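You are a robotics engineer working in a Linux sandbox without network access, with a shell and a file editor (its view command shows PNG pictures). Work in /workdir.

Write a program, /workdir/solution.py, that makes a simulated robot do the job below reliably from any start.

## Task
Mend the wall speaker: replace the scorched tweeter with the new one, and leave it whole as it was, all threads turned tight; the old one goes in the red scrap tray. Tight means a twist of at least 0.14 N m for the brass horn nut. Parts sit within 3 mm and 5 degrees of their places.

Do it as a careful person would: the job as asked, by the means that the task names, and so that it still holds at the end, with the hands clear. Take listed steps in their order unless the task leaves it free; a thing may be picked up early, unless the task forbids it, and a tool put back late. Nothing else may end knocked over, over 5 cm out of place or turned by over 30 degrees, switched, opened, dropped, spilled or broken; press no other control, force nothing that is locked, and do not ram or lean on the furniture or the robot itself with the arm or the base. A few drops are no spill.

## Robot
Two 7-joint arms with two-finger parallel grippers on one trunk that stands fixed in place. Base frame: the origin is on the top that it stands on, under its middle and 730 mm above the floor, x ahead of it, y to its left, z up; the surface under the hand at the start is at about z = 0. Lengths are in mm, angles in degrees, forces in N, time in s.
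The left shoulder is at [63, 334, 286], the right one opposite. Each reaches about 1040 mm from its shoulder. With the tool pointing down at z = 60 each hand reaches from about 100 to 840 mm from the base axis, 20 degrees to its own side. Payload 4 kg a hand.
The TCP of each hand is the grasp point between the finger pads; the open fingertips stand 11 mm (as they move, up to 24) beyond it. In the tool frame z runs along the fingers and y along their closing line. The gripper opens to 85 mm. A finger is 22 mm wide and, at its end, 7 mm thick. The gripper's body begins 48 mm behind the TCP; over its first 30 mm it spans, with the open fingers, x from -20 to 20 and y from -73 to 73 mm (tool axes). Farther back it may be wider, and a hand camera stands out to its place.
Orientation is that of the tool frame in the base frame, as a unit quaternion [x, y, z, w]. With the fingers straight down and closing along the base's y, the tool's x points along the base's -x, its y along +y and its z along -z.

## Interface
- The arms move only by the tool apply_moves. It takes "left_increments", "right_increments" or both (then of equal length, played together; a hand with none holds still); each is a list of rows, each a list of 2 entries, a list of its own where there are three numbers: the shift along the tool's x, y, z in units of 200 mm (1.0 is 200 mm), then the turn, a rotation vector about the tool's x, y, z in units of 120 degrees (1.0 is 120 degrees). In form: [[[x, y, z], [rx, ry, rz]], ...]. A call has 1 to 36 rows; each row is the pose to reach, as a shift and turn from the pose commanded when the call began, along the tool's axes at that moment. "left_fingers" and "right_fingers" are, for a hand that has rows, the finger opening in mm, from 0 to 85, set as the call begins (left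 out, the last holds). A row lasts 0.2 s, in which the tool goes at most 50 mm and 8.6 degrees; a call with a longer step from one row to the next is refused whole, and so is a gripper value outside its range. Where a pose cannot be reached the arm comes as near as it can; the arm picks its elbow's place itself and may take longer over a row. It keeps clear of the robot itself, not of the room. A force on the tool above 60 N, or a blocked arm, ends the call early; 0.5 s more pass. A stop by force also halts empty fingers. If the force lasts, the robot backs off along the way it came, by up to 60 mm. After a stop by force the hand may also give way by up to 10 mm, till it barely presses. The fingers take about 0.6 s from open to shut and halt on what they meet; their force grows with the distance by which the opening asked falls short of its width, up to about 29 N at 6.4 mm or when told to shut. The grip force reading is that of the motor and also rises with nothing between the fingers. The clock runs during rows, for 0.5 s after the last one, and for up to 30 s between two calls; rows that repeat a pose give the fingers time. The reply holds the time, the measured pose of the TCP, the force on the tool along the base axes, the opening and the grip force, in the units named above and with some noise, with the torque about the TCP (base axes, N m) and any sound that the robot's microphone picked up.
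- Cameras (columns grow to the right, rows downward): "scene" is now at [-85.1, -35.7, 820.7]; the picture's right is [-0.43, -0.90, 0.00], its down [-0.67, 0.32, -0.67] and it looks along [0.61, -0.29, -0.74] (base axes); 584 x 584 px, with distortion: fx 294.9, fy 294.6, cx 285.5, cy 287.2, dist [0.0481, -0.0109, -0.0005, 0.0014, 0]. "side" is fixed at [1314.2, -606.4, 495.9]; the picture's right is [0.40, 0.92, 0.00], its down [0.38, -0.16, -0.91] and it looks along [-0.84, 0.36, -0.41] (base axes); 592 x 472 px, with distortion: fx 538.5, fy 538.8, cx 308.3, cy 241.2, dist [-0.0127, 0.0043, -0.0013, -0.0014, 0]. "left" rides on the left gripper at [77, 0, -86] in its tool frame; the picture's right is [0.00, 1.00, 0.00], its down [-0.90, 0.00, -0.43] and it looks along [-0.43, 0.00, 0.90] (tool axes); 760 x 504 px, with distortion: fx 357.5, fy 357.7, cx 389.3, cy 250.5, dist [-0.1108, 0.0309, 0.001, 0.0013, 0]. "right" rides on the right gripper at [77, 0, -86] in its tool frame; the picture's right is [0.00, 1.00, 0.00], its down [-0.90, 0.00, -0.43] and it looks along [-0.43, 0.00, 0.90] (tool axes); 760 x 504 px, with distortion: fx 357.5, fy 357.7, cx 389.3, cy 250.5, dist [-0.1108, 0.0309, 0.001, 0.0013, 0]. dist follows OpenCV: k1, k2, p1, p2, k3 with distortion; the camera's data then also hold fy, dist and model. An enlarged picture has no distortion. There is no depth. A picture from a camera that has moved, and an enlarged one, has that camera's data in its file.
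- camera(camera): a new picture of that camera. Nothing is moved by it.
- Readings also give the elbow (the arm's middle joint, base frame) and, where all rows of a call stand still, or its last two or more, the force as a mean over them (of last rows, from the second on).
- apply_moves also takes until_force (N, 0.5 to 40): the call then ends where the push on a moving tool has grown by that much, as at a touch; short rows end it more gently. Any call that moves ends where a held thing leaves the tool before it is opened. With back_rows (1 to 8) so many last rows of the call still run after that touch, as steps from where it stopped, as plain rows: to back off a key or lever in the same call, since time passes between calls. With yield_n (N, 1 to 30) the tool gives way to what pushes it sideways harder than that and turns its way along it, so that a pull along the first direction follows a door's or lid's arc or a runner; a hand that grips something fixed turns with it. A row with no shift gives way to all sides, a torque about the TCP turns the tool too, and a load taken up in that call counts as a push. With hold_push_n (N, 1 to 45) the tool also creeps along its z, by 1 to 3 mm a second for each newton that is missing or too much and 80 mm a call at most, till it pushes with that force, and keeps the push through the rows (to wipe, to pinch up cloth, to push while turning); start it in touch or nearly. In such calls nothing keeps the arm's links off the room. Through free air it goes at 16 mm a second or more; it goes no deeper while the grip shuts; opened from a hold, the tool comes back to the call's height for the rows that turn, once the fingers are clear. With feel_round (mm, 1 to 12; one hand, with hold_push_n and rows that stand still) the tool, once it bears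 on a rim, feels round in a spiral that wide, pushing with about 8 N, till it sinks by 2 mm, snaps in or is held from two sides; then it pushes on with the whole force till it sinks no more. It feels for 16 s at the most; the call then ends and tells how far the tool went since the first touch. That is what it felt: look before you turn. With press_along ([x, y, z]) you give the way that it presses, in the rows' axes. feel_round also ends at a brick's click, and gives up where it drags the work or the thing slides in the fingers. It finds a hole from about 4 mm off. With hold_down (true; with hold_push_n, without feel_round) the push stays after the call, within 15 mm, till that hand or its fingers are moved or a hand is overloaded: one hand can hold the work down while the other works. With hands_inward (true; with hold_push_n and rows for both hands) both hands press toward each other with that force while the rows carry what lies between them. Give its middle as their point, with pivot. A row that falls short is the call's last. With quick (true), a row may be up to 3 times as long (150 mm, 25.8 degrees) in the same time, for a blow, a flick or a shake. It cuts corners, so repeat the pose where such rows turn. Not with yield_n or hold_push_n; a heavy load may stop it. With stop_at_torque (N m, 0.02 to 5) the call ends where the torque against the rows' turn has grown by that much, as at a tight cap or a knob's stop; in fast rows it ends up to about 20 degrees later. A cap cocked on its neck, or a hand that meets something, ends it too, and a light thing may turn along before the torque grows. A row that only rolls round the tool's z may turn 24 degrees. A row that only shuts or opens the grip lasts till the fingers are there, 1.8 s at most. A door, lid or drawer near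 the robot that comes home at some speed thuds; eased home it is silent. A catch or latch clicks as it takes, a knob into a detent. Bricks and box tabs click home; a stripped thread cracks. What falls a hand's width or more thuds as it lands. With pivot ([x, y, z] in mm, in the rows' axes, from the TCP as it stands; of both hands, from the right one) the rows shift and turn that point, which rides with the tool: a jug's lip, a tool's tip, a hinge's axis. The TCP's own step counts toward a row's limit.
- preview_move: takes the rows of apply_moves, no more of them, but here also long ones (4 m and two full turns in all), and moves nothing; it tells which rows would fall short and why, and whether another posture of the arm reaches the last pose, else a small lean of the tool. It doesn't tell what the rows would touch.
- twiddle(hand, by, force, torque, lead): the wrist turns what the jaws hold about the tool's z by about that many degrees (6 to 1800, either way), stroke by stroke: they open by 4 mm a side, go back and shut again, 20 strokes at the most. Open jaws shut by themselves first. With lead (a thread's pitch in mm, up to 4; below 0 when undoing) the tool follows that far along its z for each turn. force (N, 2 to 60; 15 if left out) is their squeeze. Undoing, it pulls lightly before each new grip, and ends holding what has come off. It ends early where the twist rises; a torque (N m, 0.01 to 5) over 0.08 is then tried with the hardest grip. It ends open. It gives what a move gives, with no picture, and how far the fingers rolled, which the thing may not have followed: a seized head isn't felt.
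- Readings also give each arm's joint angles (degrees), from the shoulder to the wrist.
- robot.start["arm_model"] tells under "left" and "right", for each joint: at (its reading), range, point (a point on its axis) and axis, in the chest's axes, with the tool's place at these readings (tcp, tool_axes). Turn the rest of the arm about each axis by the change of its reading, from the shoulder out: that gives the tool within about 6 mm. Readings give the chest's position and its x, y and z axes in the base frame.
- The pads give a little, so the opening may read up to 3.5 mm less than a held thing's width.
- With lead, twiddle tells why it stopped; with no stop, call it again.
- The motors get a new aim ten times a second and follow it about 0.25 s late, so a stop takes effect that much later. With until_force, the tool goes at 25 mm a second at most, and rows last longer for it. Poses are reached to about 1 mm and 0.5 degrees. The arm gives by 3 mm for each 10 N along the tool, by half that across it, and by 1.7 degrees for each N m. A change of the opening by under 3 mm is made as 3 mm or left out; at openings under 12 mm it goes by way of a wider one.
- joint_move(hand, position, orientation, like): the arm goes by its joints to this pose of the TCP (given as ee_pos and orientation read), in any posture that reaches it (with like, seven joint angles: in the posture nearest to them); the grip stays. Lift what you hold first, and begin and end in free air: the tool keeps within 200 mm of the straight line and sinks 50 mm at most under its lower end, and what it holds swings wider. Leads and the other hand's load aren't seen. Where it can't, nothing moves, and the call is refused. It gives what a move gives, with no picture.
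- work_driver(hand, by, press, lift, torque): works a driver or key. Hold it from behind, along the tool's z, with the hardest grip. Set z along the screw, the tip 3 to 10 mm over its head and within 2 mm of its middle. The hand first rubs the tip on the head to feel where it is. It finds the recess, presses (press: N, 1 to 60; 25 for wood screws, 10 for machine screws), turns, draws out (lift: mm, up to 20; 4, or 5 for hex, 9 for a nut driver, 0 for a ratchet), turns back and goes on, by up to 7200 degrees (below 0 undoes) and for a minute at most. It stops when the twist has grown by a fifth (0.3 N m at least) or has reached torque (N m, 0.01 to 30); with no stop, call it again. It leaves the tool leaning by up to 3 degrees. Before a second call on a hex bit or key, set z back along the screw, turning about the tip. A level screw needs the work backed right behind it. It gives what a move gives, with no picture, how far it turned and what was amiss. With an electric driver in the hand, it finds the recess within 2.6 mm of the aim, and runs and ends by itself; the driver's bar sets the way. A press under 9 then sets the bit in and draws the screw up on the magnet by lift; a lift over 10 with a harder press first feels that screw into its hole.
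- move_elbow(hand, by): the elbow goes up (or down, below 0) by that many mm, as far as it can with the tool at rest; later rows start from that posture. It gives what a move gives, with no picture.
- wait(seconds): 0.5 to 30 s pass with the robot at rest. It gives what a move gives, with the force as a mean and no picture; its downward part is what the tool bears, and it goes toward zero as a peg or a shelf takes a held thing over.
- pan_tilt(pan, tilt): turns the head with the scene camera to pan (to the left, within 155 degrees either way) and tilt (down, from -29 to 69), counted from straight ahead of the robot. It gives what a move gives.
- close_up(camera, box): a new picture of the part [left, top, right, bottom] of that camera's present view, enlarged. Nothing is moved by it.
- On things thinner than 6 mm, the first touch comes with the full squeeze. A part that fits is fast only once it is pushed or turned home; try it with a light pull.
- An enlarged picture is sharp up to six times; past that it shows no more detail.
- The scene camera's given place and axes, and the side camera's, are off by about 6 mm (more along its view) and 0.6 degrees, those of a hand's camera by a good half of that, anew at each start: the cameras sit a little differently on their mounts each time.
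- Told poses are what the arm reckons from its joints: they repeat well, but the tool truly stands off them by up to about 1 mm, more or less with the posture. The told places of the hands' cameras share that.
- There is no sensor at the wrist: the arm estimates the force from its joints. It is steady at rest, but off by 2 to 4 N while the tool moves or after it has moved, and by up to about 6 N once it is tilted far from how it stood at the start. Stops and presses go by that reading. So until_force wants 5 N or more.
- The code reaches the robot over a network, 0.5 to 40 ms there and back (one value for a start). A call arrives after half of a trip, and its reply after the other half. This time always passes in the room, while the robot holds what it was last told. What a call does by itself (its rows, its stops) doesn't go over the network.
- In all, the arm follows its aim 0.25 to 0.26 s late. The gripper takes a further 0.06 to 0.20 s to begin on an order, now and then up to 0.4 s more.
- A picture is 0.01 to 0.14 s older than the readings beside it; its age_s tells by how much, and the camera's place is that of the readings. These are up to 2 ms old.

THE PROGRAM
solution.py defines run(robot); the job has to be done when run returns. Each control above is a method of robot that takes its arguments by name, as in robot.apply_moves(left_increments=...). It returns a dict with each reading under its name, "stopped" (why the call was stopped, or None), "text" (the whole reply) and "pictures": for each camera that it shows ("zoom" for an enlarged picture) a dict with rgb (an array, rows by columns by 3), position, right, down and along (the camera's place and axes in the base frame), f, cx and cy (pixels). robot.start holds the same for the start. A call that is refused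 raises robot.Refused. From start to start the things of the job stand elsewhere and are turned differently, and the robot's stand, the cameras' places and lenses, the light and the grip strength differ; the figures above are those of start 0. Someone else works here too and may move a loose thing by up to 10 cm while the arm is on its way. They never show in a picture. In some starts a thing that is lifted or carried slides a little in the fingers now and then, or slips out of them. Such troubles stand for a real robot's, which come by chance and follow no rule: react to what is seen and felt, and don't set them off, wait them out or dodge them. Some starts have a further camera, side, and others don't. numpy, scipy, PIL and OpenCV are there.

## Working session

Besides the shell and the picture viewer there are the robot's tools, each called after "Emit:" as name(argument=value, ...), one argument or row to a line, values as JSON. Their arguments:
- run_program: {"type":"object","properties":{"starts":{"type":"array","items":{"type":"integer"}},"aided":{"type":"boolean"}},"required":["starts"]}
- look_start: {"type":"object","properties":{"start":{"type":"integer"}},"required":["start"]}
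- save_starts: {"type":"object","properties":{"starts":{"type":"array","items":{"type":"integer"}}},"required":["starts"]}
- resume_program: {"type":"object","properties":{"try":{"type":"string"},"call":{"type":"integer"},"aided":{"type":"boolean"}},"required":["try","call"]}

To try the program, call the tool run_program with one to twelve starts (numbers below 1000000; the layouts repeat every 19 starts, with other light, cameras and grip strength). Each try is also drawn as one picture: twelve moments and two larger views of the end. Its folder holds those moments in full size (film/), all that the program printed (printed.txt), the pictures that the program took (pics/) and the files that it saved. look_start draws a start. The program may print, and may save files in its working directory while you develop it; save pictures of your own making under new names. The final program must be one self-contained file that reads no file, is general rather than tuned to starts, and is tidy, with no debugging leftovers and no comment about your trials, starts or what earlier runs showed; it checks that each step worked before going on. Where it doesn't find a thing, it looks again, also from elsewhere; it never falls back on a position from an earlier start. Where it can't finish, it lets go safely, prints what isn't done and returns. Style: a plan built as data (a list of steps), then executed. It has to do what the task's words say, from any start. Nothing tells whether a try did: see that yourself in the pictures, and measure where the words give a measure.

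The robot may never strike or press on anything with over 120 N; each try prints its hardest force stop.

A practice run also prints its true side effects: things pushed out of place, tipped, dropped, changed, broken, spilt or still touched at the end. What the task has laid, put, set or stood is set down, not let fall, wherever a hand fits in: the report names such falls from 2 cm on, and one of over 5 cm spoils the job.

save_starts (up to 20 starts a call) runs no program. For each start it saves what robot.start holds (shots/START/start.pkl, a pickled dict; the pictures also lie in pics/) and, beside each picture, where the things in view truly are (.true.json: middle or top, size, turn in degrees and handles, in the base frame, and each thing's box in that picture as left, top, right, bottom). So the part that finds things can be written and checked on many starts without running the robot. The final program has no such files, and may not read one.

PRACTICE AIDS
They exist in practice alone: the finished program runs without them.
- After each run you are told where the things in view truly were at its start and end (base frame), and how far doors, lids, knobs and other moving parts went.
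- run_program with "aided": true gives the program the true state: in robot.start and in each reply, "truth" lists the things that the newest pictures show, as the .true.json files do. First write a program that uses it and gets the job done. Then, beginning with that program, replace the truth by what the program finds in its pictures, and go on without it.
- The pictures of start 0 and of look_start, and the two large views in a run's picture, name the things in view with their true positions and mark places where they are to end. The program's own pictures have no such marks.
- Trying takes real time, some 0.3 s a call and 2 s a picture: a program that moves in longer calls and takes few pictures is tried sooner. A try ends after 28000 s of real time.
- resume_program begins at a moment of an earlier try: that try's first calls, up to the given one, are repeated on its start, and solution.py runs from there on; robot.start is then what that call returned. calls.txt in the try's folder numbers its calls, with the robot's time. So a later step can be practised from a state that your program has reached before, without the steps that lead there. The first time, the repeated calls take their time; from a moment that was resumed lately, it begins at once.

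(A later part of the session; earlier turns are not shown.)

```bash
cd /workdir && cat src/b_vision.py
```

```text
# --------------------------------------------------------------------------------------- vision

NOMINAL_MOUNT = shift(77, 0, -86.2) @ spin(y=-25.5) @ spin(z=90)
# Brightness, green against purple and red against blue; shadows change the first most.
OPPONENT = np.array([[0.12, 0.12, 0.12], [-0.5, 1, -0.5], [0.6, 0, -0.6]], np.float32)

# How freely a fit may shift and turn a body along and about its axes x, y and z.
ON_MAT = (30, 30, 0, 0, 0, 15)
IN_FINGERS = (10, 1, 10, 0, 12, 1.5)
ANY_WAY = (10, 10, 10, 10, 10, 10)
FIXED = (0,) * 6

Match = namedtuple("Match", "keep target normal found telling")
Fit = namedtuple("Fit", "pose support seen mount")


class Shot:
    """A picture of the hand camera, with the tool's pose and the camera's place on the tool."""

    def __init__(self, picture, mount, balance, opening):
        self.rgb = (picture["rgb"] * balance).astype(np.float32)
        self.focal = np.array([picture["f"], picture.get("fy", picture["f"])])
        self.centre = np.array([picture["cx"], picture["cy"]]) - 0.5
        self.lens = np.array(picture.get("dist", np.zeros(5)), float)
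        self.zoom = max(1.0, self.focal[0] / 500)
        self.tones = cv2.GaussianBlur(self.rgb, (0, 0), 0.8 * self.zoom) @ OPPONENT.T
        axes = np.column_stack([picture[k] for k in ("right", "down", "along")])
        self.tool = frame(picture["position"], axes) @ inv(NOMINAL_MOUNT)
        self.mount = mount
        self.hand = Body(hand_shape(opening), self.tool)

    @property
    def eye(self):
        return (self.tool @ self.mount)[:3, 3]

    def pixels(self, points, mount=None):
        local = carried(inv(self.tool @ (self.mount if mount is None else mount)), points)
        x, y = np.clip(local[:, :2] / np.maximum(local[:, 2:], 1e-3), -2, 2).T
        k1, k2, p1, p2, _ = self.lens
        rr = x * x + y * y
        radial = 1 + k1 * rr + k2 * rr * rr
        bent = np.column_stack([x * radial + 2 * p1 * x * y + p2 * (rr + 2 * x * x),
                                y * radial + 2 * p2 * x * y + p1 * (rr + 2 * y * y)])
        return bent * self.focal + self.centre

    def shows(self, pixels):
        return ((pixels > 5) & (pixels < np.array(self.rgb.shape[1::-1]) - 6)).all(1)

    def likeness(self, colours, grid):
        """For each colour, how well it fits what is seen at a grid of points: 1 where no colour
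        of the palette fits better."""
        where = self.pixels(grid.reshape(-1, 3)).reshape(*grid.shape[:2], 2).astype(np.float32)
        seen = hue(cv2.remap(cv2.GaussianBlur(self.rgb, (0, 0), 1), where, None, cv2.INTER_LINEAR))
        shown = self.shows(where.reshape(-1, 2)).reshape(grid.shape[:2])
        misfit = {colour: ((seen - hue(colour)) ** 2).sum(2) for colour in PALETTE}
        least = np.min(list(misfit.values()), axis=0)
        return [shown * np.exp((least - misfit[colour]) / 0.025) for colour in colours]


def hue(rgb):
    """A colour in terms that change little with the light."""
    red, green, blue = np.moveaxis(np.log(np.asarray(rgb, np.float32) + 12), -1, 0)
    return np.stack([red - green, 0.6 * (blue - green), 0.18 * green], axis=-1)


def level_grid(middle, reach, cell, z):
    steps = np.arange(-round(reach / cell), round(reach / cell) + 1) * cell
    x, y = np.meshgrid(middle[0] + steps, middle[1] + steps)
    return np.dstack([x, y, np.full_like(x, z, dtype=float)])


def find_edges(shot, body, others, reach):
    """Look across each edge of the body that should show, up to `reach` pixels to either side,
    for the change of colour that belongs there. Either face of a crease may be the brighter."""
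    edges = body.shape.edges
    sight = unit(edges[:, :3] - carried(inv(body.pose), shot.eye))
    keep = abs((sight * edges[:, 6:]).sum(1)) <= math.sin(np.pi / WALL_LINES) * norm(sight[:, :2], axis=1)
    points, along = carried(body.pose, edges[keep, :3]), edges[keep, 3:6] @ body.pose[:3, :3].T
    distance = norm(points - shot.eye, axis=1)
    aside = unit(np.cross(along, points - shot.eye))
    aside *= (1.3 * shot.zoom * distance / shot.focal[0])[:, None]
    depth, colour, light = (np.split(result, 3) for result in cast(
        shot.eye, np.vstack([points, points + aside, points - aside]), [*others, body, shot.hand]))
    change = colour[1] * light[1][:, None] - colour[2] * light[2][:, None]
    change = np.nan_to_num(change) @ OPPONENT.T
    crease = (colour[1] == colour[2]).all(1)
    pixels = shot.pixels(points)
    shown = (depth[0] > distance - 1.5) & shot.shows(pixels)
    shown &= norm(change, axis=1) > np.where(crease, 4, 12)
    keep[np.flatnonzero(keep)] = shown
    points, pixels, change, crease = points[shown], pixels[shown], change[shown], crease[shown]
    if not shown.any():
        return Match(keep, pixels, pixels, crease, crease)
    normal = unit(shot.pixels(points + 0.1 * along[shown]) - pixels) @ ((0, 1), (-1, 0))
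    normal *= np.sign(((shot.pixels(points + aside[shown]) - pixels) * normal).sum(1))[:, None]

    steps = np.arange(-2 * reach - 4, 2 * reach + 5) * shot.zoom / 2
    lines = (pixels[:, None] + normal[:, None] * steps[:, None]).astype(np.float32)
    profile = cv2.remap(shot.tones, lines, None, cv2.INTER_CUBIC, borderMode=cv2.BORDER_REPLICATE)
    slope, steps = profile[:, 4:] - profile[:, :-4], steps[3:-3]
    strength = np.einsum("nkc,nc->nk", slope, unit(change))
    strength[crease] = abs(strength[crease])
    likeness = np.clip(strength / (norm(slope, axis=2) + 1e-6), 0, 1)
    before, middle, after = strength[:, :-2], strength[:, 1:-1], strength[:, 2:]
    merit = np.where((middle >= before) & (middle > after), np.sqrt(np.maximum(middle, 0)), 0)
    merit *= likeness[:, 1:-1] ** 2 * np.exp(-0.5 * (steps / (reach * shot.zoom)) ** 2)
    best = np.arange(len(pixels)), merit.argmax(1)
    a, b, c = before[best], middle[best], after[best]
    offset = steps[best[1]] + shot.zoom / 4 * (a - c) / np.minimum(a - 2 * b + c, -1e-6)
    found = (merit[best] > 0) & (b > np.maximum(2.5, 0.06 * norm(change, axis=1)))
    return Match(keep, pixels + normal * offset[:, None], normal, found, ~crease)


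def fit(shots, body, others, freedom, reaches=(12, 8, 5, 3, 2), axes=np.eye(4), mount_freedom=FIXED):
    """Move a body (and, given the freedom, the camera's mount) till its edges lie on those in
    the pictures. `support` is the share of them that do so in the end, `seen` their number."""
    pivot = frame(carried(body.pose, (0, 0, body.shape.face)), axes[:3, :3])
    spindle = np.zeros(3) if body.shape.period else body.pose[:3, 2] @ axes[:3, :3]
    scale = np.array([*freedom, *mount_freedom], float)
    free = scale > 0
    mount = shots[0].mount

    def poses(values):
        change = np.zeros(12)
        change[free] = values * scale[free]
        change[3:6] -= (change[3:6] @ spindle) * spindle
        return (pivot @ pose(change[:3], change[3:6]) @ inv(pivot) @ body.pose,
                mount @ pose(change[6:9], change[9:]))

    def misses(values):
        place, camera = poses(values)
        return np.concatenate([
            ((shot.pixels(carried(place, body.shape.edges[match.keep, :3]), camera) - match.target)
             * match.normal).sum(1)[match.found] / shot.zoom
            for shot, match in zip(shots, matches)])

    values = np.zeros(free.sum())
    for reach in reaches:
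        place, camera = poses(values)
        for shot in shots:
            shot.mount = camera
        matches = [find_edges(shot, Body(body.shape, place), others, reach) for shot in shots]
        values = least_squares(lambda v: np.r_[misses(v), v], values, loss="cauchy",
                               f_scale=max(0.5, reach / 5), max_nfev=12).x
    place, camera = poses(values)
    telling = np.concatenate([match.telling[match.found] for match in matches])
    leeway = 1.3 + body.shape.rough * shots[0].focal[0] / shots[0].zoom / norm(place[:3, 3] - shots[0].eye)
    seen = int((abs(misses(values)[telling]) < leeway).sum())
    return Fit(place, seen / max(1, sum(match.telling.sum() for match in matches)), seen, camera)


def edge_offsets(shot, body, others):
    """How far down the picture each level edge of the body shows from where it should."""
    match = find_edges(shot, body, others, 3)
    off = match.target - shot.pixels(carried(body.pose, body.shape.edges[match.keep, :3]))
    usable = match.found & (abs(match.normal[:, 1]) > 0.6)
    offsets = np.full(len(match.keep), np.nan)
    offsets[match.keep] = np.where(usable, off[:, 1] / shot.zoom, np.nan)
    return offsets


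def sure(found, shape):
    return found.support > 0.55 and found.seen > min(45, 0.1 * len(sharp(shape.edges)))


def best_of(fits):
    return max(fits, key=lambda found: found.seen * found.support, default=None)


def candidates(shot, shape, level, others, count=6):
    """The poses, standing at this level, at which the picture looks most like the shape: its
    colours inside its outline, and its rim's colour not outside."""
    cell = float(np.clip(shape.radius / 20, 1.5, 4))
    below = shot.eye[2] - level - shape.face
    grid = level_grid(shot.eye, min(1.6 * below, 600), cell, level + shape.face)
    colours = list({solid.colour for solid in shape.solids} & set(PALETTE))
    coarse = grid[::3, ::3].reshape(-1, 3)
    hidden = cast(shot.eye, coarse, [*others, shot.hand])[0] < norm(coarse - shot.eye, axis=1)
    hidden = hidden.reshape(grid[::3, ::3].shape[:2]).repeat(3, 0).repeat(3, 1)[:len(grid), :len(grid)]
    views = [view * ~hidden for view in shot.likeness(colours, grid)]
    patch = level_grid((0, 0), shape.radius + 4 * cell, cell, shape.face)
    best, best_yaw = np.zeros(grid.shape[:2]), np.zeros(grid.shape[:2])
    for yaw in range(0, shape.period or 1, 6):
        depth, seen, _ = cast(np.array([0, 0, 1e5]), patch.reshape(-1, 3), [Body(shape, spin(z=yaw))])
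        inside = np.isfinite(depth).reshape(patch.shape[:2])
        areas = [(seen == colour).all(1).reshape(inside.shape) for colour in colours]
        rim = inside & ~ndimage.binary_erosion(inside)
        around = ndimage.binary_dilation(inside, iterations=3) & ~inside
        score = sum(cv2.filter2D(view, -1, area / np.sum(areas) - around * area[rim].mean() / around.sum(),
                                 borderType=cv2.BORDER_CONSTANT) for view, area in zip(views, areas))
        best_yaw[score > best] = yaw
        best = np.maximum(best, score)
    peaks = np.argwhere((best > 0.2) & (best == ndimage.maximum_filter(best, 9)))
    peaks = sorted(map(tuple, peaks), key=lambda peak: -best[peak])[:count]
    return [pose((*grid[peak][:2], level), (0, 0, best_yaw[peak])) for peak in peaks]


def oddness(shot, shape, others):
    """A function of points: how much more the picture looks like the shape there than like what
    is known to be there, from -1 to 1; nought where it cannot tell."""
    step = 2
    columns, rows = (np.arange(0, size, step) for size in shot.rgb.shape[1::-1])
    slopes = (np.dstack(np.meshgrid(columns, rows)) - shot.centre) / shot.focal
    rays = cv2.undistortPoints(slopes.reshape(-1, 1, 2), np.eye(3), shot.lens).reshape(slopes.shape)
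    grid = carried(shot.tool @ shot.mount, np.pad(rays, ((0, 0), (0, 0), (0, 1)), constant_values=1))
    depth, known, _ = cast(shot.eye, grid.reshape(-1, 3), [*others, shot.hand])
    depth, known = depth.reshape(grid.shape[:2]), known.reshape(grid.shape)
    likeness = dict(zip(PALETTE, shot.likeness(PALETTE, grid)))
    likeness[GREY] = np.maximum(likeness[GREY], likeness[DARK])
    own = np.max([likeness[colour] for colour in shape.colours], axis=0)
    usual = np.sum([likeness[colour] * (known == colour).all(2) for colour in PALETTE], axis=0)
    usual = np.maximum(usual, likeness[WOOD] * np.isinf(depth))
    chart = own - usual + 0.4 * (1 - own) * (1 - usual)
    chart = np.where(np.isnan(known[..., 0]), 0.3 * (2 * own - 1), chart)
    chart = cv2.GaussianBlur(cv2.dilate(chart.astype(np.float32), np.ones((2, 2))), (0, 0), 0.7)

    def read(points):
        pixels = shot.pixels(points)
        shown = shot.shows(pixels)
        cell = tuple((pixels[:, ::-1] * shown[:, None] / step + 0.75).astype(int).T)
        return chart[cell] * (shown & (norm(points - shot.eye, axis=1) < depth[cell] + 3))

    return read


def settle(shape, charts, space):
    """The poses at which the shape best fills what is odd in the charts. Each begins at one of
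    these points, in one of the shape's rests or turned any way, and takes ever smaller steps."""
    random = np.random.default_rng(0)
    points = random.permutation(shape.points)[:100] - shape.middle

    def score(places, turns):
        corners = (points @ turns.transpose(0, 2, 1) + places[:, None]).reshape(-1, 3)
        marks = np.mean([read(corners) for read in charts], axis=0) - (corners[:, 2] < MAT_LEVEL - 2)
        return marks.reshape(len(places), -1).mean(1)

    resting = [(spin(z=yaw) @ rest)[:3, :3] for rest in shape.rests for yaw in range(0, 360, 30)]
    count, tries = len(resting) + 32, 120
    turns = Rotation.from_quat(random.normal(size=(count * tries, 4))).as_matrix()
    turns[:len(resting) * tries] = np.repeat(resting, tries, 0)
    places = random.choice(space, len(turns))
    places -= 0.7 * np.einsum("nij,nj->ni", turns, random.choice(points, len(turns)))
    freedom = np.where(np.arange(count)[:, None, None] < len(resting), UP / 2, 1)
    for spread in np.geomspace(0.25, 0.025, 11):
        scores = score(places, turns).reshape(count, -1)
        best = scores.shape[1] * np.arange(count) + scores.argmax(1)
        poses = [frame(places[k], turns[k]) @ shift(*-shape.middle) for k in best]
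        moves = random.normal(size=(2, count, 20, 3)) * np.linspace(0, spread, 20)[:, None]
        places = places[best].repeat(20, 0) + moves[0].reshape(-1, 3) * shape.radius
        turns = Rotation.from_rotvec((moves[1] * freedom).reshape(-1, 3)).as_matrix() @ turns[best].repeat(20, 0)
    scores, found = scores.max(1), []
    for k in np.argsort(-scores):
        known = any(Body(shape, poses[k]).is_at(other, 6, 18) for other in found)
        if scores[k] > max(0.15, scores.max() - 0.35) and not known:
            found.append(poses[k])
    return found[:30]


def sightings(shots, shape, others, around, reach):
    """For one odd thing after another near a point, fits of the shape to it, turned any way."""
    charts = [oddness(shot, shape, others) for shot in shots]
    space = np.vstack([level_grid(around, reach, 4, z).reshape(-1, 3) for z in range(5, 150, 6)])
    space = space[np.min([read(space) for read in charts], axis=0) > 0.45]
    height = np.min([space[:, 2] - MAT_LEVEL] + [body.distance(space) for body in others], axis=0)
    space = space[height < 2 * shape.half.min()]
    for _ in range(4):
        guesses = settle(shape, charts, space) if len(space) else []
        if not guesses:
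            return
        yield [fit(shots, Body(shape, guess), others, ANY_WAY) for guess in guesses]
        space = space[Body(shape, guesses[0]).distance(space) > 12]


def green_area(shots, grid):
    """The points of a grid at which the pictures show large patches of the mat's colour."""
    green = np.any([shot.likeness([GREEN], grid)[0] > 0.9 for shot in shots], axis=0)
    patches, _ = ndimage.label(ndimage.binary_opening(green, iterations=2))
    sizes = np.bincount(patches.ravel())[1:]
    return np.isin(patches, 1 + np.flatnonzero(sizes > max(150, 0.15 * sizes.max(initial=0))))


def find_mat(robot):
    """The middle of the mat as the head sees it, turning if it has to; None if it sees none."""
    grid = level_grid((300, 0), 900, 8, MAT_LEVEL)
    picture = robot.start["pictures"]["scene"]
    for pan in (None, -35, 35, 0):
        if pan is not None:
            robot.pan_tilt(pan=pan, tilt=45)
            picture = robot.camera(camera="scene")["pictures"]["scene"]
        green = green_area([Shot(picture, NOMINAL_MOUNT, np.ones(3), 85)], grid)
        if green.any():
            return grid[green].mean(0)
    return None


class Mat:
    """The mat's outline, and what stands on it besides the known bodies."""

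    CELL, REACH = 4.0, 640

    def __init__(self, shots, middle, bodies):
        grid = level_grid(middle, self.REACH, self.CELL, MAT_LEVEL)
        self.points = grid.reshape(-1, 3)
        green = green_area(shots, grid)
        if not green.any():
            raise Trouble("no mat is in sight")
        corners = cv2.convexHull(np.argwhere(green)[:, ::-1].astype(np.int32))
        whole = cv2.fillConvexPoly(np.zeros(green.shape, np.uint8), corners, 1) > 0
        known = np.min([body.distance(self.points) for body in bodies], axis=0) < 25
        strange = ndimage.binary_opening(whole & ~green & ~known.reshape(green.shape), iterations=3)
        self.to_border, self.to_strange = self.depth_in(whole), self.depth_in(~strange)
        self.clutter = []
        for rim in cv2.findContours(strange.astype(np.uint8), cv2.RETR_EXTERNAL, cv2.CHAIN_APPROX_NONE)[0]:
            at, size, yaw = cv2.minAreaRect(grid[rim[:, 0, 1], rim[:, 0, 0], :2].astype(np.float32))
            away = heading(at - middle[:2]) - 90
            yaw = away + wrapped(yaw + 90 * (size[1] > size[0]) - away, 180)
            patch = Shape([block(VAGUE, max(size) / 2, min(size) / 2, (-1, 0), NO_EDGES)])
            self.clutter.append(Body(patch, pose((*at, MAT_LEVEL), (0, 0, yaw))))

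    def depth_in(self, area):
        return self.CELL * (ndimage.distance_transform_edt(area) - ndimage.distance_transform_edt(~area))

    def read(self, chart, points):
        cells = (points[:, :2] - self.points[0, :2]) / self.CELL
        return ndimage.map_coordinates(chart, cells.T[::-1], order=1, mode="nearest")

    def inside(self, points):
        """How far each point lies inside the mat's border."""
        return self.read(self.to_border, points)

    def distance(self, points):
        """From each point to the strange things, taken to lean back steeply from a low foot."""
        nearest = np.full(len(points), np.inf)
        for patch in self.clutter:
            local = carried(inv(patch.pose), points)
            beside = (abs(local) - patch.shape.half)[:, :2].max(1)
            above = (local[:, 2] - 35 - 1.5 * np.maximum(local[:, 1] + patch.shape.half[1], 0)) / 1.8
            nearest = np.minimum(nearest, np.maximum(beside, above))
        return np.maximum(nearest, self.read(self.to_strange, points))
```

```bash
cd /workdir && cat src/c_arm.py
```

```text
# ------------------------------------------------------------------------------------------ arm

class Arm:
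    """One arm: its moves, its readings and its camera."""

    def __init__(self, robot, hand):
        self.robot, self.hand, self.reply = robot, hand, robot.start
        model = robot.start["arm_model"][hand]
        joints = np.array([*model["point"], model["tcp"]])
        self.shoulder = np.array(robot.start["chest position"]) + (*joints[0, :2], joints[1, 2])
        self.links = norm(np.diff(joints[1::2], axis=0), axis=1)
        self.bias = np.zeros(3)
        self.aim = self.pose
        self.load = 0
        self.mount, self.balance = NOMINAL_MOUNT, np.ones(3)
        self.whole_view = None

    def read(self, what):
        return self.reply[f"{self.hand}_{what}"]

    @property
    def pose(self):
        axes = Rotation.from_quat(self.read("orientation")).as_matrix()
        return frame(np.array(self.read("ee_pos")) + self.bias, axes)

    @property
    def opening(self):
        return round(self.read("opening"))

    def bearing(self, point):
        return heading(point - self.shoulder)

    def wrist(self, tool):
        return carried(tool, (0, 0, -self.links[2])) - self.shoulder

    def reaches(self, tool):
        if not 320 < norm(self.wrist(tool)) < self.links[:2].sum() - 22:
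            return False
        base, shoulder, _, elbow, _, _, roll = self.posture(tool)
        forearm = (spin(z=base) @ spin(y=shoulder + elbow))[:3, 2]
        return abs(roll) < 135 and angle_between(forearm, tool[:3, 2]) < 110

    def posture(self, tool):
        """Joint angles for this pose with the elbow straight up."""
        upper, lower, _ = self.links
        wrist = self.wrist(tool)
        span = min(norm(wrist), upper + lower - 1)
        outward = unit(wrist * (1, 1, 0))
        lift = math.acos((upper ** 2 + span ** 2 - lower ** 2) / (2 * upper * span))
        shoulder = 90 - math.degrees(math.asin(wrist[2] / norm(wrist)) + lift)
        elbow = math.degrees(math.acos((span ** 2 - upper ** 2 - lower ** 2) / (2 * upper * lower)))
        tilt = math.degrees(math.asin(tool[:3, 2] @ outward))
        return [heading(wrist), shoulder, 0, elbow, 0, 180 - shoulder - elbow - tilt,
                wrapped(heading(tool[:3, 0]) - heading(wrist))]

    def call(self, control, goal=None, **arguments):
        """Run a control of the robot, keep track of the commanded pose, and notice a lost load."""
        self.reply = getattr(self.robot, control)(**arguments)
        short = goal is None or self.reply["stopped"] or norm((goal - self.pose)[:3, 3]) > 4
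        self.aim = self.pose if short else goal
        if self.load and (self.read("opening") < self.load - 6 or "left the tool" in (self.reply["stopped"] or "")):
            raise Trouble("the part has slipped from the fingers")
        return self.reply["stopped"]

    def move(self, goal, stride=30, rest=0, opening=None, **options):
        """Go straight to a pose, `stride` in a row. Returns why it stopped short, if it did."""
        start, step = self.aim, inv(self.aim) @ goal
        count = max(1, math.ceil(norm(step[:3, 3]) / stride), math.ceil(norm(turn_of(step)) / 7))
        if opening is not None:
            options[f"{self.hand}_fingers"] = float(min(opening, 85))
        return self.follow([between(start, goal, min(k / count, 1))
                            for k in range(1, count + rest + 1)], **options)

    def follow(self, path, **options):
        for first in range(0, len(path), 36):
            leg = path[first:first + 36]
            steps = [inv(self.aim) @ row for row in leg]
            options[f"{self.hand}_increments"] = [
                [(row[:3, 3] / 200).tolist(), (turn_of(row) / 120).tolist()] for row in steps]
            if self.call("apply_moves", leg[-1], **options):
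                return self.reply["stopped"]
        return None

    def go(self, goal, **options):
        """A move through free air, which has to arrive."""
        stopped = self.move(goal, **options)
        if stopped or norm(self.pose[:3, 3] - goal[:3, 3]) > 6:
            self.aim = self.pose
            raise Trouble(f"the hand did not arrive: {stopped or 'out of reach'}")

    def swing(self, goal):
        """Go to a pose by the joints, into the posture with the elbow up."""
        self.call("joint_move", goal, hand=self.hand, position=(goal[:3, 3] - self.bias).tolist(),
                  orientation=Rotation.from_matrix(goal[:3, :3]).as_quat().tolist(),
                  like=self.posture(goal))

    def centre(self, goal):
        """Go to a pose, and take out what is left of the sideways error."""
        self.go(goal, stride=10, rest=2)
        for _ in range(3):
            error = (goal - self.pose)[:2, 3]
            if norm(error) < 0.7:
                break
            self.go(shift(*(error - 0.3 * unit(error))) @ self.aim, rest=2)
        self.aim[:2, 3] = goal[:2, 3]

    def feel_to(self, goal, force=5):
        """Go slowly until the hand touches. Tells whether it did; a stop counts as a touch only
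        if the hand gets no farther when it tries again."""
        reached = None
        while self.move(goal, stride=2.5, until_force=force):
            left = norm(goal[:3, 3] - self.pose[:3, 3])
            if reached is not None and left > reached - 1.2:
                return True
            reached = left
        return False

    def press(self, depth):
        """Aim this far below what the hand rests on, and come back: some 1.5 N for each mm."""
        self.follow([shift(z=-depth * share) @ self.aim for share in (0.3, 0.6, 0.8, 1, 1, 1, 0.5, 0, 0)])
        return self.reply["text"]

    def fingers(self, opening):
        self.load = 0
        self.move(self.aim, opening=opening, rest=1)

    def twiddle(self, by, lead, **options):
        return self.call("twiddle", hand=self.hand, by=by, lead=lead, force=20, **options)

    def look(self, at=None):
        """A picture of the hand camera, enlarged about some points if they are small in it."""
        picture = None
        if at is not None:
            pixels = self.whole_view.pixels(carried(self.whole_view.tool @ inv(self.pose), at))
            size = np.array(self.whole_view.rgb.shape[1::-1])
            share = max(0.3, ((np.ptp(pixels, axis=0) + 70) / size).max())
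            if share < 0.7:
                corner = np.clip(pixels.min(0) + np.ptp(pixels, axis=0) / 2 - share * size / 2,
                                 0, size - share * size)
                box = [int(side) for side in (*corner, *(corner + share * size))]
                picture = self.robot.close_up(camera=self.hand, box=box)["pictures"]["zoom"]
        whole = picture is None
        if whole:
            picture = self.robot.camera(camera=self.hand)["pictures"][self.hand]
        shot = Shot(picture, self.mount, self.balance, self.opening)
        if whole:
            self.whole_view = shot
        self.bias += 0.3 * (shot.tool - self.pose)[:3, 3]
        return shot
```

```bash
cd /workdir && sed -n 1,380p src/d_job.py
```

```text
# ------------------------------------------------------------------------------------------ job

THREAD_PITCH = 1.0
THREAD_LENGTH = 6.5
TWIST = 0.25
# Room under a carried part, in case it slides in the fingers.
SLACK = 10
# Where to aim beside the measured place when a part does not go in at once.
OFFSETS = [(0, 0), (0, 0)] + [(r * math.cos(a), r * math.sin(a))
                              for r, a0 in ((1.2, 0), (2.2, np.pi / 4))
                              for a in a0 + np.pi / 2 * np.array([1, 3, 0, 2])]
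# Places in the speaker's frame from which the hand camera covers the bench.
OUTLOOKS = [(x, y, 0) for y in (-70, 60) for x in (180, -50, -260)]

# `hold` is the tool's pose in the part's frame, `opening` that of the fingers as they come.
Grasp = namedtuple("Grasp", "pinch hold opening")


class Job:
    """What is known of the bench, and the steps of the repair."""

    def __init__(self, robot, middle):
        self.middle = middle
        hands = ("right", "left") if middle[1] < 0 else ("left", "right")
        self.arm, self.idle_arm = (Arm(robot, hand) for hand in hands)
        self.speaker, self.tray, self.mat = Body(SPEAKER), Body(TRAY), None
        self.parts = {name: Body(part.shape) for name, part in PARTS.items()}
        self.fitted = set(PARTS) - {"new tweeter"}
        self.held = self.pinch = self.grip = self.grip_as_seen = self.offsets = None

    # What is where

    @property
    def yaw(self):
        """The tool's heading at the speaker: across it, the way that suits the wrist."""
        bearing = self.arm.bearing(self.speaker.pose[:3, 3])
        return bearing + wrapped(heading(self.speaker.pose[:3, 1]) - bearing, 180)

    def seat(self, name):
        return pose(carried(self.speaker.pose, PARTS[name].seat), (0, 0, self.yaw + 90))

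    def over_seat(self, name, within):
        """Whether a part is in its seat or on its way in, this near to the seat's axis."""
        error = (self.parts[name].pose - self.seat(name))[:3, 3]
        return norm(error[:2]) < within and -5 < error[2] < PARTS[name].entry + within

    def move_speaker(self, place):
        self.speaker.pose = place
        for name in self.fitted:
            self.parts[name].pose = self.seat(name)

    def bodies(self, *without):
        """All that has a known place, but for these bodies."""
        if self.held:
            self.parts[self.held].pose = self.arm.pose @ self.grip
        return [body for body in (self.speaker, self.tray, *self.parts.values())
                if body.pose is not None and body not in without]

    def backdrop(self, body):
        return self.bodies(body) + (self.mat.clutter if self.mat else [])

    def gaps(self, points, *without):
        """How far each point stays from all that stands on the bench but these bodies."""
        things = self.bodies(*without) + [self.mat] * bool(self.mat)
        return np.min([np.full(len(points), np.inf)] + [thing.distance(points) for thing in things], axis=0)

    def room_for_hand(self, tool, opening, body):
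        """How clear the hand stays as it comes to a body at this pose or leaves it."""
        way = [tool @ shift(z=-back) for back in (0, 25, 50, 110)] + [shift(z=40) @ tool]
        if not all(map(self.arm.reaches, way)):
            return -np.inf
        hand = hand_shape(opening).points
        room = self.gaps(carried(tool, hand), body).min()
        if room > 0:
            room = min(room, self.gaps(np.vstack([carried(step, hand) for step in way[1:]]), body).min())
        return room

    # Moving about

    def travel(self, goal, opening=None):
        """Go up, across and down to a pose, no higher than hand and load need to stay clear."""
        arm, load = self.arm, self.parts.get(self.held)
        points = hand_shape(max(arm.opening, opening or 0)).points
        if load:
            cargo = carried(self.grip, load.shape.points)
            points = np.vstack([points, cargo, cargo - SLACK * arm.aim[2, :3]])

        def clear(start, end):
            count = 3 + int(norm((end - start)[:3, 3]) / 12 + norm(turn_of(inv(start) @ end)) / 8)
            clouds = (carried(between(start, end, share), points) for share in np.linspace(0, 1, count))
            return all(cloud[:, 2].min() > MAT_LEVEL and self.gaps(cloud, load).min() > 10 for cloud in clouds)

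        turn = norm(turn_of(inv(arm.aim) @ goal))
        by_joints = not load and (turn > 70 or abs(arm.read("joint angles")[2]) > 35)
        for level in range(210 if by_joints else 0 if load else 120, 420, 10):
            way = [shift(z=max(0, level - end[2, 3])) @ end for end in (arm.aim, goal)]
            if load and turn > 100:
                halfway = (way[0] + way[1])[:3, 3] / 2
                way.insert(1, aimed(halfway, arm.bearing(halfway)))
            if all(map(clear, way, way[1:])):
                break
        stride = 20 if load else 35
        if way[0][2, 3] > arm.aim[2, 3]:
            arm.go(way[0], stride=stride, rest=1)
        for end in way[1:]:
            if by_joints:
                arm.swing(end)
            elif not np.allclose(end, goal):
                arm.go(end, stride=stride, rest=1)
        arm.go(goal, stride=stride, rest=2, opening=opening)

    def look_down_on(self, point, back, at=None):
        """A picture of a place from this far, with the tool as upright as the reach allows."""
        bearing = self.arm.bearing(point)
        yaw = bearing if self.speaker.pose is None else self.yaw
        hand, load = hand_shape(85).points, self.parts.get(self.held)
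        for more, tilt in product((0, 60, 120), (0, *range(5, 61, 5), -15, -30)):
            view = aimed(point, bearing if tilt else yaw, tilt, back + more)
            if self.arm.reaches(view) and self.gaps(carried(view, hand), load).min() > 20:
                self.travel(view, None if load else 85)
                break
        return self.arm.look(at)

    def look_from_both_sides(self, point, back, at=None):
        aside = 70 * spin(z=self.yaw)[:3, 1]
        return [self.look_down_on(point + side * aside, back, at) for side in SIDES]

    # Seeing things

    def see_speaker(self, shot):
        """Measure the speaker anew; tells how far it was from where it was thought to be."""
        before = self.speaker.pose
        found = fit([shot], self.speaker, self.bodies(self.speaker), ON_MAT)
        if not sure(found, SPEAKER) or found.support < 0.75:
            found = self.find_speaker(shot)
            if not found:
                raise Trouble("the speaker is not in sight")
            found = fit([shot], Body(SPEAKER, shift(z=MAT_LEVEL - found.pose[2, 3]) @ found.pose),
                        [], ON_MAT)
        self.move_speaker(found.pose)
        return norm((found.pose - before)[:3, 3])

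    def find_speaker(self, shot):
        fits = []
        for guess in candidates(shot, SPEAKER, MAT_LEVEL, []):
            stack = [Body(PARTS[name].shape, guess @ shift(*PARTS[name].seat)) for name in self.fitted]
            fits.append(fit([shot], Body(SPEAKER, guess), stack, (30, 30, 15, 0, 0, 15)))
        return best_of(found for found in fits if sure(found, SPEAKER) and found.support > 0.8)

    def see_again(self, body, shot):
        """Measure a loose body anew, and tell how far it has moved. If it is gone from its place,
        look for it standing elsewhere in the picture, and failing that forget its place."""
        before = body.middle
        found = fit([shot], body, self.bodies(body), ON_MAT)
        if sure(found, body.shape) or not body.upright and found.support > 0.3:
            body.pose = found.pose
            return norm(body.middle - before)
        body.lose()
        self.find_standing(body, [shot])
        return np.inf

    def find_standing(self, body, shots):
        """Look for a body upright on the mat, in one picture after another."""
        others = self.bodies(body)
        for shot in shots:
            fits = [fit([shot], Body(body.shape, guess), others, ON_MAT)
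                    for guess in candidates(shot, body.shape, MAT_LEVEL, others)]
            found = best_of(found for found in fits if sure(found, body.shape))
            if found:
                body.pose = found.pose
                return True
        return False

    def look_about_for(self, body, name):
        views = (self.look_down_on(place, 320) for place in carried(self.speaker.pose, OUTLOOKS))
        if not self.find_standing(body, views):
            raise Trouble(f"the {name} is not to be seen")

    def search(self, name):
        """Find a part that may lie anywhere and any way up, beginning where it last was."""
        body = self.parts[name]
        shape, others = body.shape, self.backdrop(body)

        def likeliest(fits):
            def sunk(points):
                return (points[:, 2] < MAT_LEVEL * (self.mat.inside(points) > 10) - 4).any()
            return best_of(found for found in fits
                           if found.support > 0.35 and not sunk(carried(found.pose, shape.points)))

        def seated(shots):
            return [fit(shots, Body(shape, self.seat(name) @ shift(z=height)), others, ANY_WAY)
                    for height in (0, PARTS[name].entry)]

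        for place in (body.last * (1, 1, 0), *carried(self.speaker.pose, OUTLOOKS)):
            shots = self.look_from_both_sides(place, 250)
            at_seat = [found for found in seated(shots) if sure(found, shape)]
            for fits in chain([at_seat], sightings(shots, shape, others, place, 260)):
                rough = likeliest(fits)
                if not rough:
                    continue
                glimpse = Body(shape, rough.pose)
                close = self.look_from_both_sides(glimpse.middle, 110 + shape.radius, glimpse.points)
                fits = next(sightings(close, shape, others, glimpse.middle, shape.radius + 20), [])
                found = likeliest([*fits, fit(close, glimpse, others, ANY_WAY)])
                if found and sure(found, shape):
                    return self.settle_at(name, found.pose, close)
        raise Trouble(f"the {name} is not to be seen")

    def settle_at(self, name, place, shots):
        """Note where a part was found; exactly so if that is its seat or upright on the mat."""
        body = self.parts[name]
        body.pose = place @ RING.rests[3] if body.shape is RING and place[2, 2] < 0 else place
        if body.is_at(self.seat(name), 2.5, 4):
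            self.fitted.add(name)
            body.pose = self.seat(name)
        elif body.upright and abs(body.pose[2, 3] - MAT_LEVEL) < 3:
            body.pose = pose((*body.middle[:2], MAT_LEVEL), (0, 0, heading(body.pose[:3, 0])))
            body.pose = fit(shots, body, self.backdrop(body), ON_MAT).pose

    def fit_in_fingers(self, shot, grip):
        """The held part's pose in the tool frame, or None; it may have slid and swung."""
        body = self.parts[self.held]
        others, pivot, fits = self.backdrop(body), shift(z=10), []
        for swing, slide in product((0, 12, -12, 30, -30), (0, 7, 14)):
            guess = Body(body.shape, shift(z=-slide) @ shot.tool @ pivot @ spin(y=swing) @ inv(pivot) @ grip)
            found = fit([shot], guess, others, IN_FINGERS, (14, 9, 5, 3, 2, 2), shot.tool)
            if sure(found, body.shape) and guess.is_at(found.pose, 12, 15):
                fits.append(found)
                if found.support > 0.8 or swing == slide == 0 and guess.is_at(found.pose, 1, 4):
                    break
        return inv(shot.tool) @ best_of(fits).pose if fits else None

    def offsets_in_fingers(self, shot):
        body = self.parts[self.held]
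        return edge_offsets(shot, Body(body.shape, shot.tool @ self.grip_as_seen), self.backdrop(body))

    def check_grip(self):
        """See whether the held part has slid in the fingers, and allow for it. False if it has,
        and cannot be made out."""
        shot = self.arm.look(carried(self.arm.pose @ self.grip, self.parts[self.held].shape.points))
        unmoved = abs(self.offsets_in_fingers(shot) - self.offsets) < 0.7
        if unmoved.sum() <= 0.3 * np.isfinite(self.offsets).sum():
            seen = self.fit_in_fingers(shot, self.grip_as_seen)
            if seen is None:
                return False
            self.grip, self.grip_as_seen = self.grip @ inv(self.grip_as_seen) @ seen, seen
            self.offsets = self.offsets_in_fingers(shot)
        return True

    # Taking and putting

    def plain_grasp(self, body):
        """The upright tool round a standing body, as near its heading at the speaker as may be."""
        turn = wrapped(heading(body.pose[:3, 0]) - 90 - self.yaw, 180) if body.shape.period else 0
        return aimed(carried(body.pose, (0, 0, body.shape.grip)), self.yaw + turn)

    def ways_to_grasp(self, body):
        """Each way to take a loose body: its cost, the body's pose among its like ones, and the
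        grasp. Those are cheap that need little tilt and let the body be put down upright."""
        shape, level = body.shape, body.points[:, 2].min() + 1.5
        start = 0
        if not shape.period:
            axis = body.pose[:3, 2]
            across = np.cross(axis, UP) if abs(axis[2]) < 0.97 else spin(z=self.yaw)[:3, 1]
            start = heading(across @ body.pose[:3, :3])
        poses = [body.pose @ spin(z=start + turn) for turn in range(0, 360, shape.period or 15)]
        for pinch, tilt in product(shape.pinches, range(-180, 180, 5)):
            for hold in (holding(pinch, yaw, tilt) for yaw in pinch.yaws):
                puts = [toll + 0.1 * angle_between(-(rest @ hold)[:3, 2], UP)
                        for toll, rest in zip((0, 18, 18, 36), shape.rests) if handy(rest @ hold)]
                for place in poses if puts else ():
                    if handy(place @ hold):
                        tool = raised(place @ hold, pinch.width, level)
                        cost = (min(puts) + 0.1 * angle_between(-tool[:3, 2], UP) + 10 * abs(tool[2, 1])
                                + 0.03 * abs(wrapped(heading(tool[:3, 0]) - self.yaw))
                                + 6 * (pinch is not shape.pinches[0]))
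                        for spare in (24, 12, 7):
                            yield (cost + 0.2 * (24 - spare), place,
                                   Grasp(pinch, inv(place) @ tool, round(pinch.width + spare)))

    def best_grasp(self, name):
        """The grasp with the most room for its cost."""
        body = self.parts[name]
        shape = body.shape
        if name in self.fitted:
            return Grasp(shape.pinches[0], holding(shape.pinches[0], -90, 0), round(shape.width + 15))
        best, most = None, -np.inf
        for cost, place, grasp in sorted(self.ways_to_grasp(body), key=lambda way: way[0]):
            if 14 - cost < most:
                break
            tool = place @ grasp.hold
            room = min(14, self.room_for_hand(tool, grasp.opening, body))
            if room > 0.5 and room - cost > most and all(
                    body.distance(carried(tool, hand_shape(opening).points)).min() > 0.5
                    for opening in (grasp.opening, grasp.pinch.width + 4)):
                best, most = (place, grasp), room - cost
        if best is None:
            raise Trouble(f"the hand cannot get at the {name}")
        body.pose = best[0]
        return best[1]

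    def approach(self, name):
        """Bring the open fingers round a part, looking on the way. Returns the grasp, or None if
        the part has moved."""
        arm, body = self.arm, self.parts[name]

        def moved():
            return self.see_speaker(arm.look()) if name in self.fitted else self.see_again(body, arm.look())

        def tool(back):
            return body.pose @ grasp.hold @ shift(z=-back)

        if body.pose is None:
            self.search(name)
        grasp = self.best_grasp(name)
        self.travel(tool(100), grasp.opening)
        if moved() > 12:
            return None
        arm.go(tool(32), rest=2)
        if moved() <= 3:
            arm.centre(tool(30))
            if not arm.feel_to(tool(0), 6) and moved() <= 2:
                return grasp
        arm.go(arm.aim @ shift(z=-40), stride=10)
        return None

    def close_on(self, name, pinch):
        """Shut the fingers on a part that still rests, and measure how it sits in them."""
        arm, body = self.arm, self.parts[name]
        arm.fingers(0)
        if abs(arm.read("opening") - pinch.width + 1) > 4:
            raise Trouble(f"the fingers have missed the {name}")
        arm.load = arm.read("opening")
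        grip = inv(arm.pose) @ body.pose
        self.held, self.pinch, self.grip = name, pinch, shift(y=-(grip @ pinch.frame)[1, 3]) @ grip
        self.fitted.discard(name)
        others = self.backdrop(body)
        shot = arm.look(body.points)
        found = fit([shot], body, others, (3, 3, 0, 0, 0, 1), (8, 5, 3, 2, 2))
        if sure(found, body.shape):
            self.grip = inv(shot.tool) @ found.pose
        seen = self.fit_in_fingers(shot, self.grip)
        self.grip_as_seen = self.grip if seen is None else seen
        self.offsets = self.offsets_in_fingers(shot)

    def take(self, name):
        if self.held == name:
            return
        arm, body = self.arm, self.parts[name]
        grasp = next(filter(None, (self.approach(name) for _ in range(4))), None)
        if grasp is None:
            raise Trouble(f"the hand does not get round the {name}")
        lift = PARTS[name].entry + 8 if self.over_seat(name, 30) else 12
        threaded = body.shape is NUT and body.upright and self.over_seat(name, 3)
        if threaded:
            self.unscrew(name)
            body.pose = pose(arm.pose[:3, 3] - NUT.grip * UP, (0, 0, heading(arm.pose[:3, 0]) + 90))
        self.close_on(name, grasp.pinch)
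        if arm.feel_to(shift(z=lift) @ arm.aim, 25):
            raise Trouble(f"the {name} does not come away")
        if threaded:
            arm.go(aimed(arm.aim[:3, 3], self.yaw))

    def unscrew(self, name):
        for _ in range(8):
            if "come off" in (self.arm.twiddle(-740, -THREAD_PITCH) or "") or self.pulls_off(name):
                return
        raise Trouble(f"the {name} does not come off")

    def pulls_off(self, name):
        """Undo a nut a little more and pull on it, if it has risen to the end of its thread."""
        arm = self.arm
        start = aimed(arm.pose[:3, 3], self.yaw)
        if start[2, 3] < self.seat(name)[2, 3] + NUT.grip + THREAD_LENGTH / 3:
            return False
        arm.go(start, rest=2)
        arm.fingers(0)
        arm.go(shift(z=0.5) @ start @ spin(z=-50))
        if not arm.feel_to(shift(z=7) @ arm.aim, 8):
            return True
```

```bash
cd /workdir && sed -n 380,720p src/d_job.py
```

```text
            return True
        arm.fingers(NUT.width + 10)
        arm.go(start, rest=2)
        return False

    def free_spot(self, name):
        """A pose on the mat for the held part, as near to upright as the grip allows."""
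        body = self.parts[name]
        for rest in body.shape.rests:
            tool = rest @ inv(self.grip)
            if handy(tool) and lowest_tip(tool, self.pinch.width) > -4:
                spot = self.spot_for(body, rest)
                if spot is not None:
                    return spot
        raise Trouble(f"there is no room for the {name}")

    def spot_for(self, body, rest):
        """Where to put the held body in this rest: a big one far out and a small one close by,
        well inside the mat, with room for the hand now and when it comes again, and out of the
        hand's way to the other parts. A body that is not upright is next taken aslant."""
        shape, upright = body.shape, rest is body.shape.rests[0]
        column, opening = shape.column(rest), round(self.pinch.width + 14)
        hands = [Body(hand_shape(round(other.shape.width + 14)), self.plain_grasp(other))
                 for other in self.bodies(body, self.speaker, self.tray)]

        def rooms(place, turn):
            base = pose(place, (0, 0, self.yaw + 90 + turn))
            spot, space = base @ rest, carried(base, column)
            yield self.mat.inside(space).min()
            yield self.gaps(space, body).min()
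            yield min(hand.distance(carried(spot, shape.points)).min() for hand in hands)
            now = spot @ inv(self.grip)
            if upright:
                yield self.room_for_hand(self.plain_grasp(Body(shape, spot)), round(shape.width + 14), body)
            for tilt in () if upright else (55, -35):
                again = aimed((spot @ self.pinch.frame)[:3, 3], heading(now[:3, 0]), tilt, self.pinch.back)
                yield self.room_for_hand(again, opening, body)
            yield self.room_for_hand(now, opening, body)

        usual = upright and shape.period and self.pinch is shape.pinches[0] and self.lean() < 20
        turns = (0,) if usual else sorted(range(-180, 180, 30), key=abs)
        places = level_grid(self.speaker.pose[:3, 3], 400, 7 if upright else 20, MAT_LEVEL).reshape(-1, 3)
        places = places[self.mat.inside(places) > (40 if upright else 60)]
        places = places[self.gaps(places, body) > min(shape.width / 2 + 10, 29)]
        places = places[np.argsort(norm(places - body.pose[:3, 3], axis=1))]
        places, enough = (places[::-1], 8) if shape.radius > 50 else (places, 14)
        best, most = None, 2
        for place in places:
            for turn in turns:
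                room, passed = enough, 0
                for passed, gap in enumerate(rooms(place, turn)):
                    room = min(room, gap)
                    if room <= most:
                        break
                else:
                    best, most = pose(place, (0, 0, self.yaw + 90 + turn)) @ rest, room
                if most == enough:
                    return best
                if upright and not shape.period and passed < 4:
                    break
        return best

    def let_go(self):
        """Open the fingers if they press on something, and draw the hand back."""
        arm = self.arm
        self.bodies()
        self.held, arm.load = None, 0
        if arm.read("gripper_force") > 3:
            arm.fingers(arm.opening + 14)
        arm.go(arm.aim @ shift(z=-30), stride=8)
        arm.go(arm.aim @ shift(z=-45), rest=2)

    def put(self, spot):
        """Set the held part down at a pose, and look how it has come to lie."""
        arm, name = self.arm, self.held
        body = self.parts[name]
        self.travel(shift(z=SLACK + 12) @ spot @ inv(self.grip))
        if self.check_grip():
            arm.go(shift(z=SLACK + 5) @ spot @ inv(self.grip), stride=10)
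        if not arm.feel_to(shift(z=-15) @ spot @ inv(self.grip)):
            raise Trouble(f"the {name} meets nothing to rest on")
        self.let_go()
        body.pose = spot
        if not body.upright or self.see_again(body, arm.look()) > 15:
            body.lose()
            self.search(name)

    def insert(self, name, depth_left):
        """Lower the held part into its seat, till it is at most this far above it."""
        arm, entry = self.arm, PARTS[name].entry

        def tool(height, offset):
            return self.seat(name) @ shift(*offset, height) @ inv(self.grip)

        def gap():
            return (arm.pose @ self.grip - self.seat(name))[2, 3]

        self.travel(tool(entry + SLACK + 12, (0, 0)))
        for offset in OFFSETS:
            self.see_speaker(arm.look())
            if not self.check_grip() or self.lean() > 12:
                raise Trouble(f"the {name} has turned in the fingers")
            arm.centre(tool(entry + 5, offset))
            arm.feel_to(tool(-4, offset))
            if gap() > depth_left + 3:
                self.check_grip()
            if gap() < depth_left + 3:
                return
            arm.go(shift(z=entry + 8 - gap()) @ arm.aim, stride=5, rest=2)
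        raise Trouble(f"the {name} does not go in")

    def lean(self):
        """How far the held part is from upright when the tool is."""
        return angle_between(self.grip[:3, 2], -UP)

    def check_seated(self, name):
        """Look whether a part sits in its seat; if in doubt, look from both sides."""
        body = self.parts[name]
        self.fitted.add(name)
        shot = self.arm.look()
        self.see_speaker(shot)
        found = fit([shot], body, self.bodies(body), (3, 0.3, 10, 10, 10, 5), axes=body.pose)
        if not sure(found, body.shape) or not body.is_at(found.pose, 2.5, 5):
            self.forget(name)
            self.search(name)
            if name not in self.fitted:
                raise Trouble(f"the {name} does not sit right")

    def forget(self, name):
        self.fitted.discard(name)
        self.parts[name].lose()

    # The steps

    def clear_the_way(self):
        """Raise the working hand, gently at first, and put the idle one off to its own side."""
        arm, idle = self.arm, self.idle_arm
        arm.move(shift(z=45) @ arm.aim, stride=4, yield_n=3)
        arm.move(shift(z=max(0, 410 - arm.pose[2, 3])) @ arm.pose)
        aside = idle.shoulder * (1, 0.7, 1) + (370, 0, 80)
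        idle.move(frame(aside, idle.aim[:3, :3]), until_force=15)

    def survey(self):
        """Find the speaker, learn from it how the camera sits, and chart what stands about."""
        arm = self.arm
        for body in self.bodies():
            body.lose()
        outward = pose(self.middle, (0, 0, arm.bearing(self.middle)))
        for x, y in ((100, 0), (220, 0), (100, 170), (100, -170), (-80, 0)):
            first = self.look_down_on(carried(outward, (x, y, 0)), 380)
            found = self.find_speaker(first)
            if found:
                break
        else:
            raise Trouble("the speaker is not to be seen")
        self.move_speaker(shift(z=MAT_LEVEL - found.pose[2, 3]) @ found.pose)
        corners = carried(found.pose, [(x, y, 60) for x in (-183, -55, 47) for y in (-72, 72)])
        pixels = first.pixels(corners)
        columns, rows = pixels[first.shows(pixels)].round().astype(int).T
        white = np.median(first.rgb[rows, columns], axis=0)
        arm.balance = arm.balance * white.mean() / white

        shots = []
        for x, back, turn in ((-20, 280, 0), (20, 200, 65), (-50, 200, -90), (0, 200, -180), (-20, 200, 0)):
            sense = math.copysign(1, wrapped(self.yaw - arm.bearing(found.pose[:3, 3])))
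            self.travel(aimed(carried(self.speaker.pose, (x, 0, 0)), self.yaw + sense * turn, 0, back))
            shots.append(arm.look())
        found = fit(shots, self.speaker, self.bodies(self.speaker), ON_MAT, (20, 14, 8, 5, 3, 2, 2),
                    mount_freedom=(10, 10, 10, 2, 2, 2))
        if found.support < 0.85:
            raise Trouble("the views of the speaker do not agree")
        arm.mount = first.mount = found.mount
        self.move_speaker(found.pose)

        for body, name in ((self.tray, "scrap tray"), (self.parts["new tweeter"], "new tweeter")):
            if not self.find_standing(body, [*shots, first]):
                self.look_about_for(body, name)
        self.mat = Mat([*shots, first], found.pose[:3, 3], self.bodies())

    def bring_near(self, name):
        """Stand a part where the upright hand can take it, unless it is there already."""
        if self.parts[name].pose is None or angle_between(-self.best_grasp(name).hold[:3, 2], UP) > 1:
            self.lay_aside(name)

    def lay_aside(self, name):
        """Stand a part on a free spot; one that has fallen over takes several moves."""
        for _ in range(6):
            self.take(name)
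            self.put(self.free_spot(name))
            if self.parts[name].upright:
                return
        raise Trouble(f"the {name} does not come to stand")

    def take_upright(self, name):
        self.take(name)
        if self.lean() > 8 or self.pinch is not self.parts[name].shape.pinches[0]:
            self.lay_aside(name)
            self.take(name)

    def in_tray(self, name):
        body = self.parts[name]
        if body.pose is None or self.tray.pose is None:
            return False
        local = carried(inv(self.tray.pose), body.points)
        return (abs(local[:, :2]) < TRAY.half[:2]).all() and local[:, 2].min() < TRAY_FLOOR + 4

    def scrap(self, name):
        def spot():
            return pose(carried(self.tray.pose, (0, 0, TRAY_FLOOR)), (0, 0, self.yaw + 90))

        try:
            self.take_upright(name)
        except Trouble:
            if self.held or not self.in_tray(name):
                raise
            return
        for _ in range(4):
            if self.tray.pose is None:
                self.look_about_for(self.tray, "scrap tray")
            self.travel(shift(z=130) @ spot() @ inv(self.grip))
            if self.see_again(self.tray, self.arm.look()) < 4:
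                self.put(spot())
                break
        if self.held or not self.in_tray(name):
            raise Trouble(f"the {name} is not in the scrap tray")

    def fit_part(self, name):
        self.take_upright(name)
        self.insert(name, 0)
        if name != "guard":
            self.arm.press(7)
        elif not any("snap" in self.arm.press(depth) for depth in (13, 17, 21, 25)):
            raise Trouble("the guard does not snap home")
        self.let_go()
        self.check_seated(name)

    def screw_on(self, name):
        arm = self.arm
        self.take_upright(name)
        self.insert(name, THREAD_LENGTH)
        self.held, arm.load = None, 0
        self.fitted.add(name)
        for _ in range(8):
            stopped = arm.twiddle(720, THREAD_PITCH, torque=TWIST) or ""
            if "torque asked for" in stopped and abs(arm.reply["fingers rolled"]) < 30:
                break
            height = max(arm.pose[2, 3] - self.seat(name)[2, 3] - 1.5, NUT.grip)
            arm.go(aimed(carried(self.seat(name), (0, 0, height)), heading(arm.pose[:3, 0])), rest=2)
        else:
            raise Trouble(f"the {name} does not get tight")
        arm.go(arm.aim @ shift(z=-30), stride=8)
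        self.travel(aimed(self.seat(name)[:3, 3], self.yaw, 0, NUT.grip + 45))
        self.check_seated(name)

    def withdraw(self):
        self.travel(aimed(self.speaker.pose[:3, 3], self.yaw, 0, 280), 85)

    # When a step has gone wrong

    def still_holds(self):
        self.arm.load = 0
        self.arm.call("wait", seconds=1)
        self.bodies()
        return self.held and self.arm.opening > 4

    def recover(self, name=None):
        """Empty the hand, so that a step can begin again, and take nothing about its part for
        granted."""
        if self.still_holds() and not self.over_seat(self.held, 4):
            self.arm.load = self.arm.opening
            self.put(self.free_spot(self.held))
        elif name:
            self.let_go()
            self.forget(name)
            self.see_speaker(self.look_down_on(self.speaker.pose[:3, 3], 280))

    def give_up(self):
        """Set down what the hand holds, right where it is, and take the hand away."""
        if self.still_holds():
            self.arm.feel_to(shift(z=-self.arm.aim[2, 3]) @ self.arm.aim)
        self.let_go()
        self.arm.move(shift(z=max(0, 280 - self.arm.aim[2, 3])) @ self.arm.aim)


PLAN = [
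    (Job.clear_the_way,),
    (Job.survey,),
    (Job.bring_near, "new tweeter"),
    (Job.lay_aside, "guard"),
    (Job.lay_aside, "first nut"),
    (Job.lay_aside, "second nut"),
    (Job.lay_aside, "horn plate"),
    (Job.lay_aside, "spacer ring"),
    (Job.scrap, "old tweeter"),
    (Job.fit_part, "new tweeter"),
    (Job.fit_part, "spacer ring"),
    (Job.fit_part, "horn plate"),
    (Job.screw_on, "first nut"),
    (Job.screw_on, "second nut"),
    (Job.fit_part, "guard"),
    (Job.withdraw,),
]
ATTEMPTS = 5


def describe(step):
    return " ".join([step[0].__name__.replace("_", " "), *step[1:]])


def carry_out(job, step, robot):
    """Try a step till it has worked; tells whether it has."""
    action, *names = step
    for attempt in range(ATTEMPTS):
        try:
            if attempt:
                job.recover(*names)
            action(job, *names)
            return True
        except (Trouble, robot.Refused) as trouble:
            print(f"{describe(step)}: {trouble}")
    return False


def run(robot):
    middle = find_mat(robot)
    if middle is None:
        print("Not done: the work mat is not to be seen")
        return
    job = Job(robot, middle)
    for index, step in enumerate(PLAN):
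        if not carry_out(job, step, robot):
            print("Not done:", "; ".join(map(describe, PLAN[index:])))
            with suppress(Trouble, robot.Refused):
                job.give_up()
            return
    print("The speaker is mended.")
```

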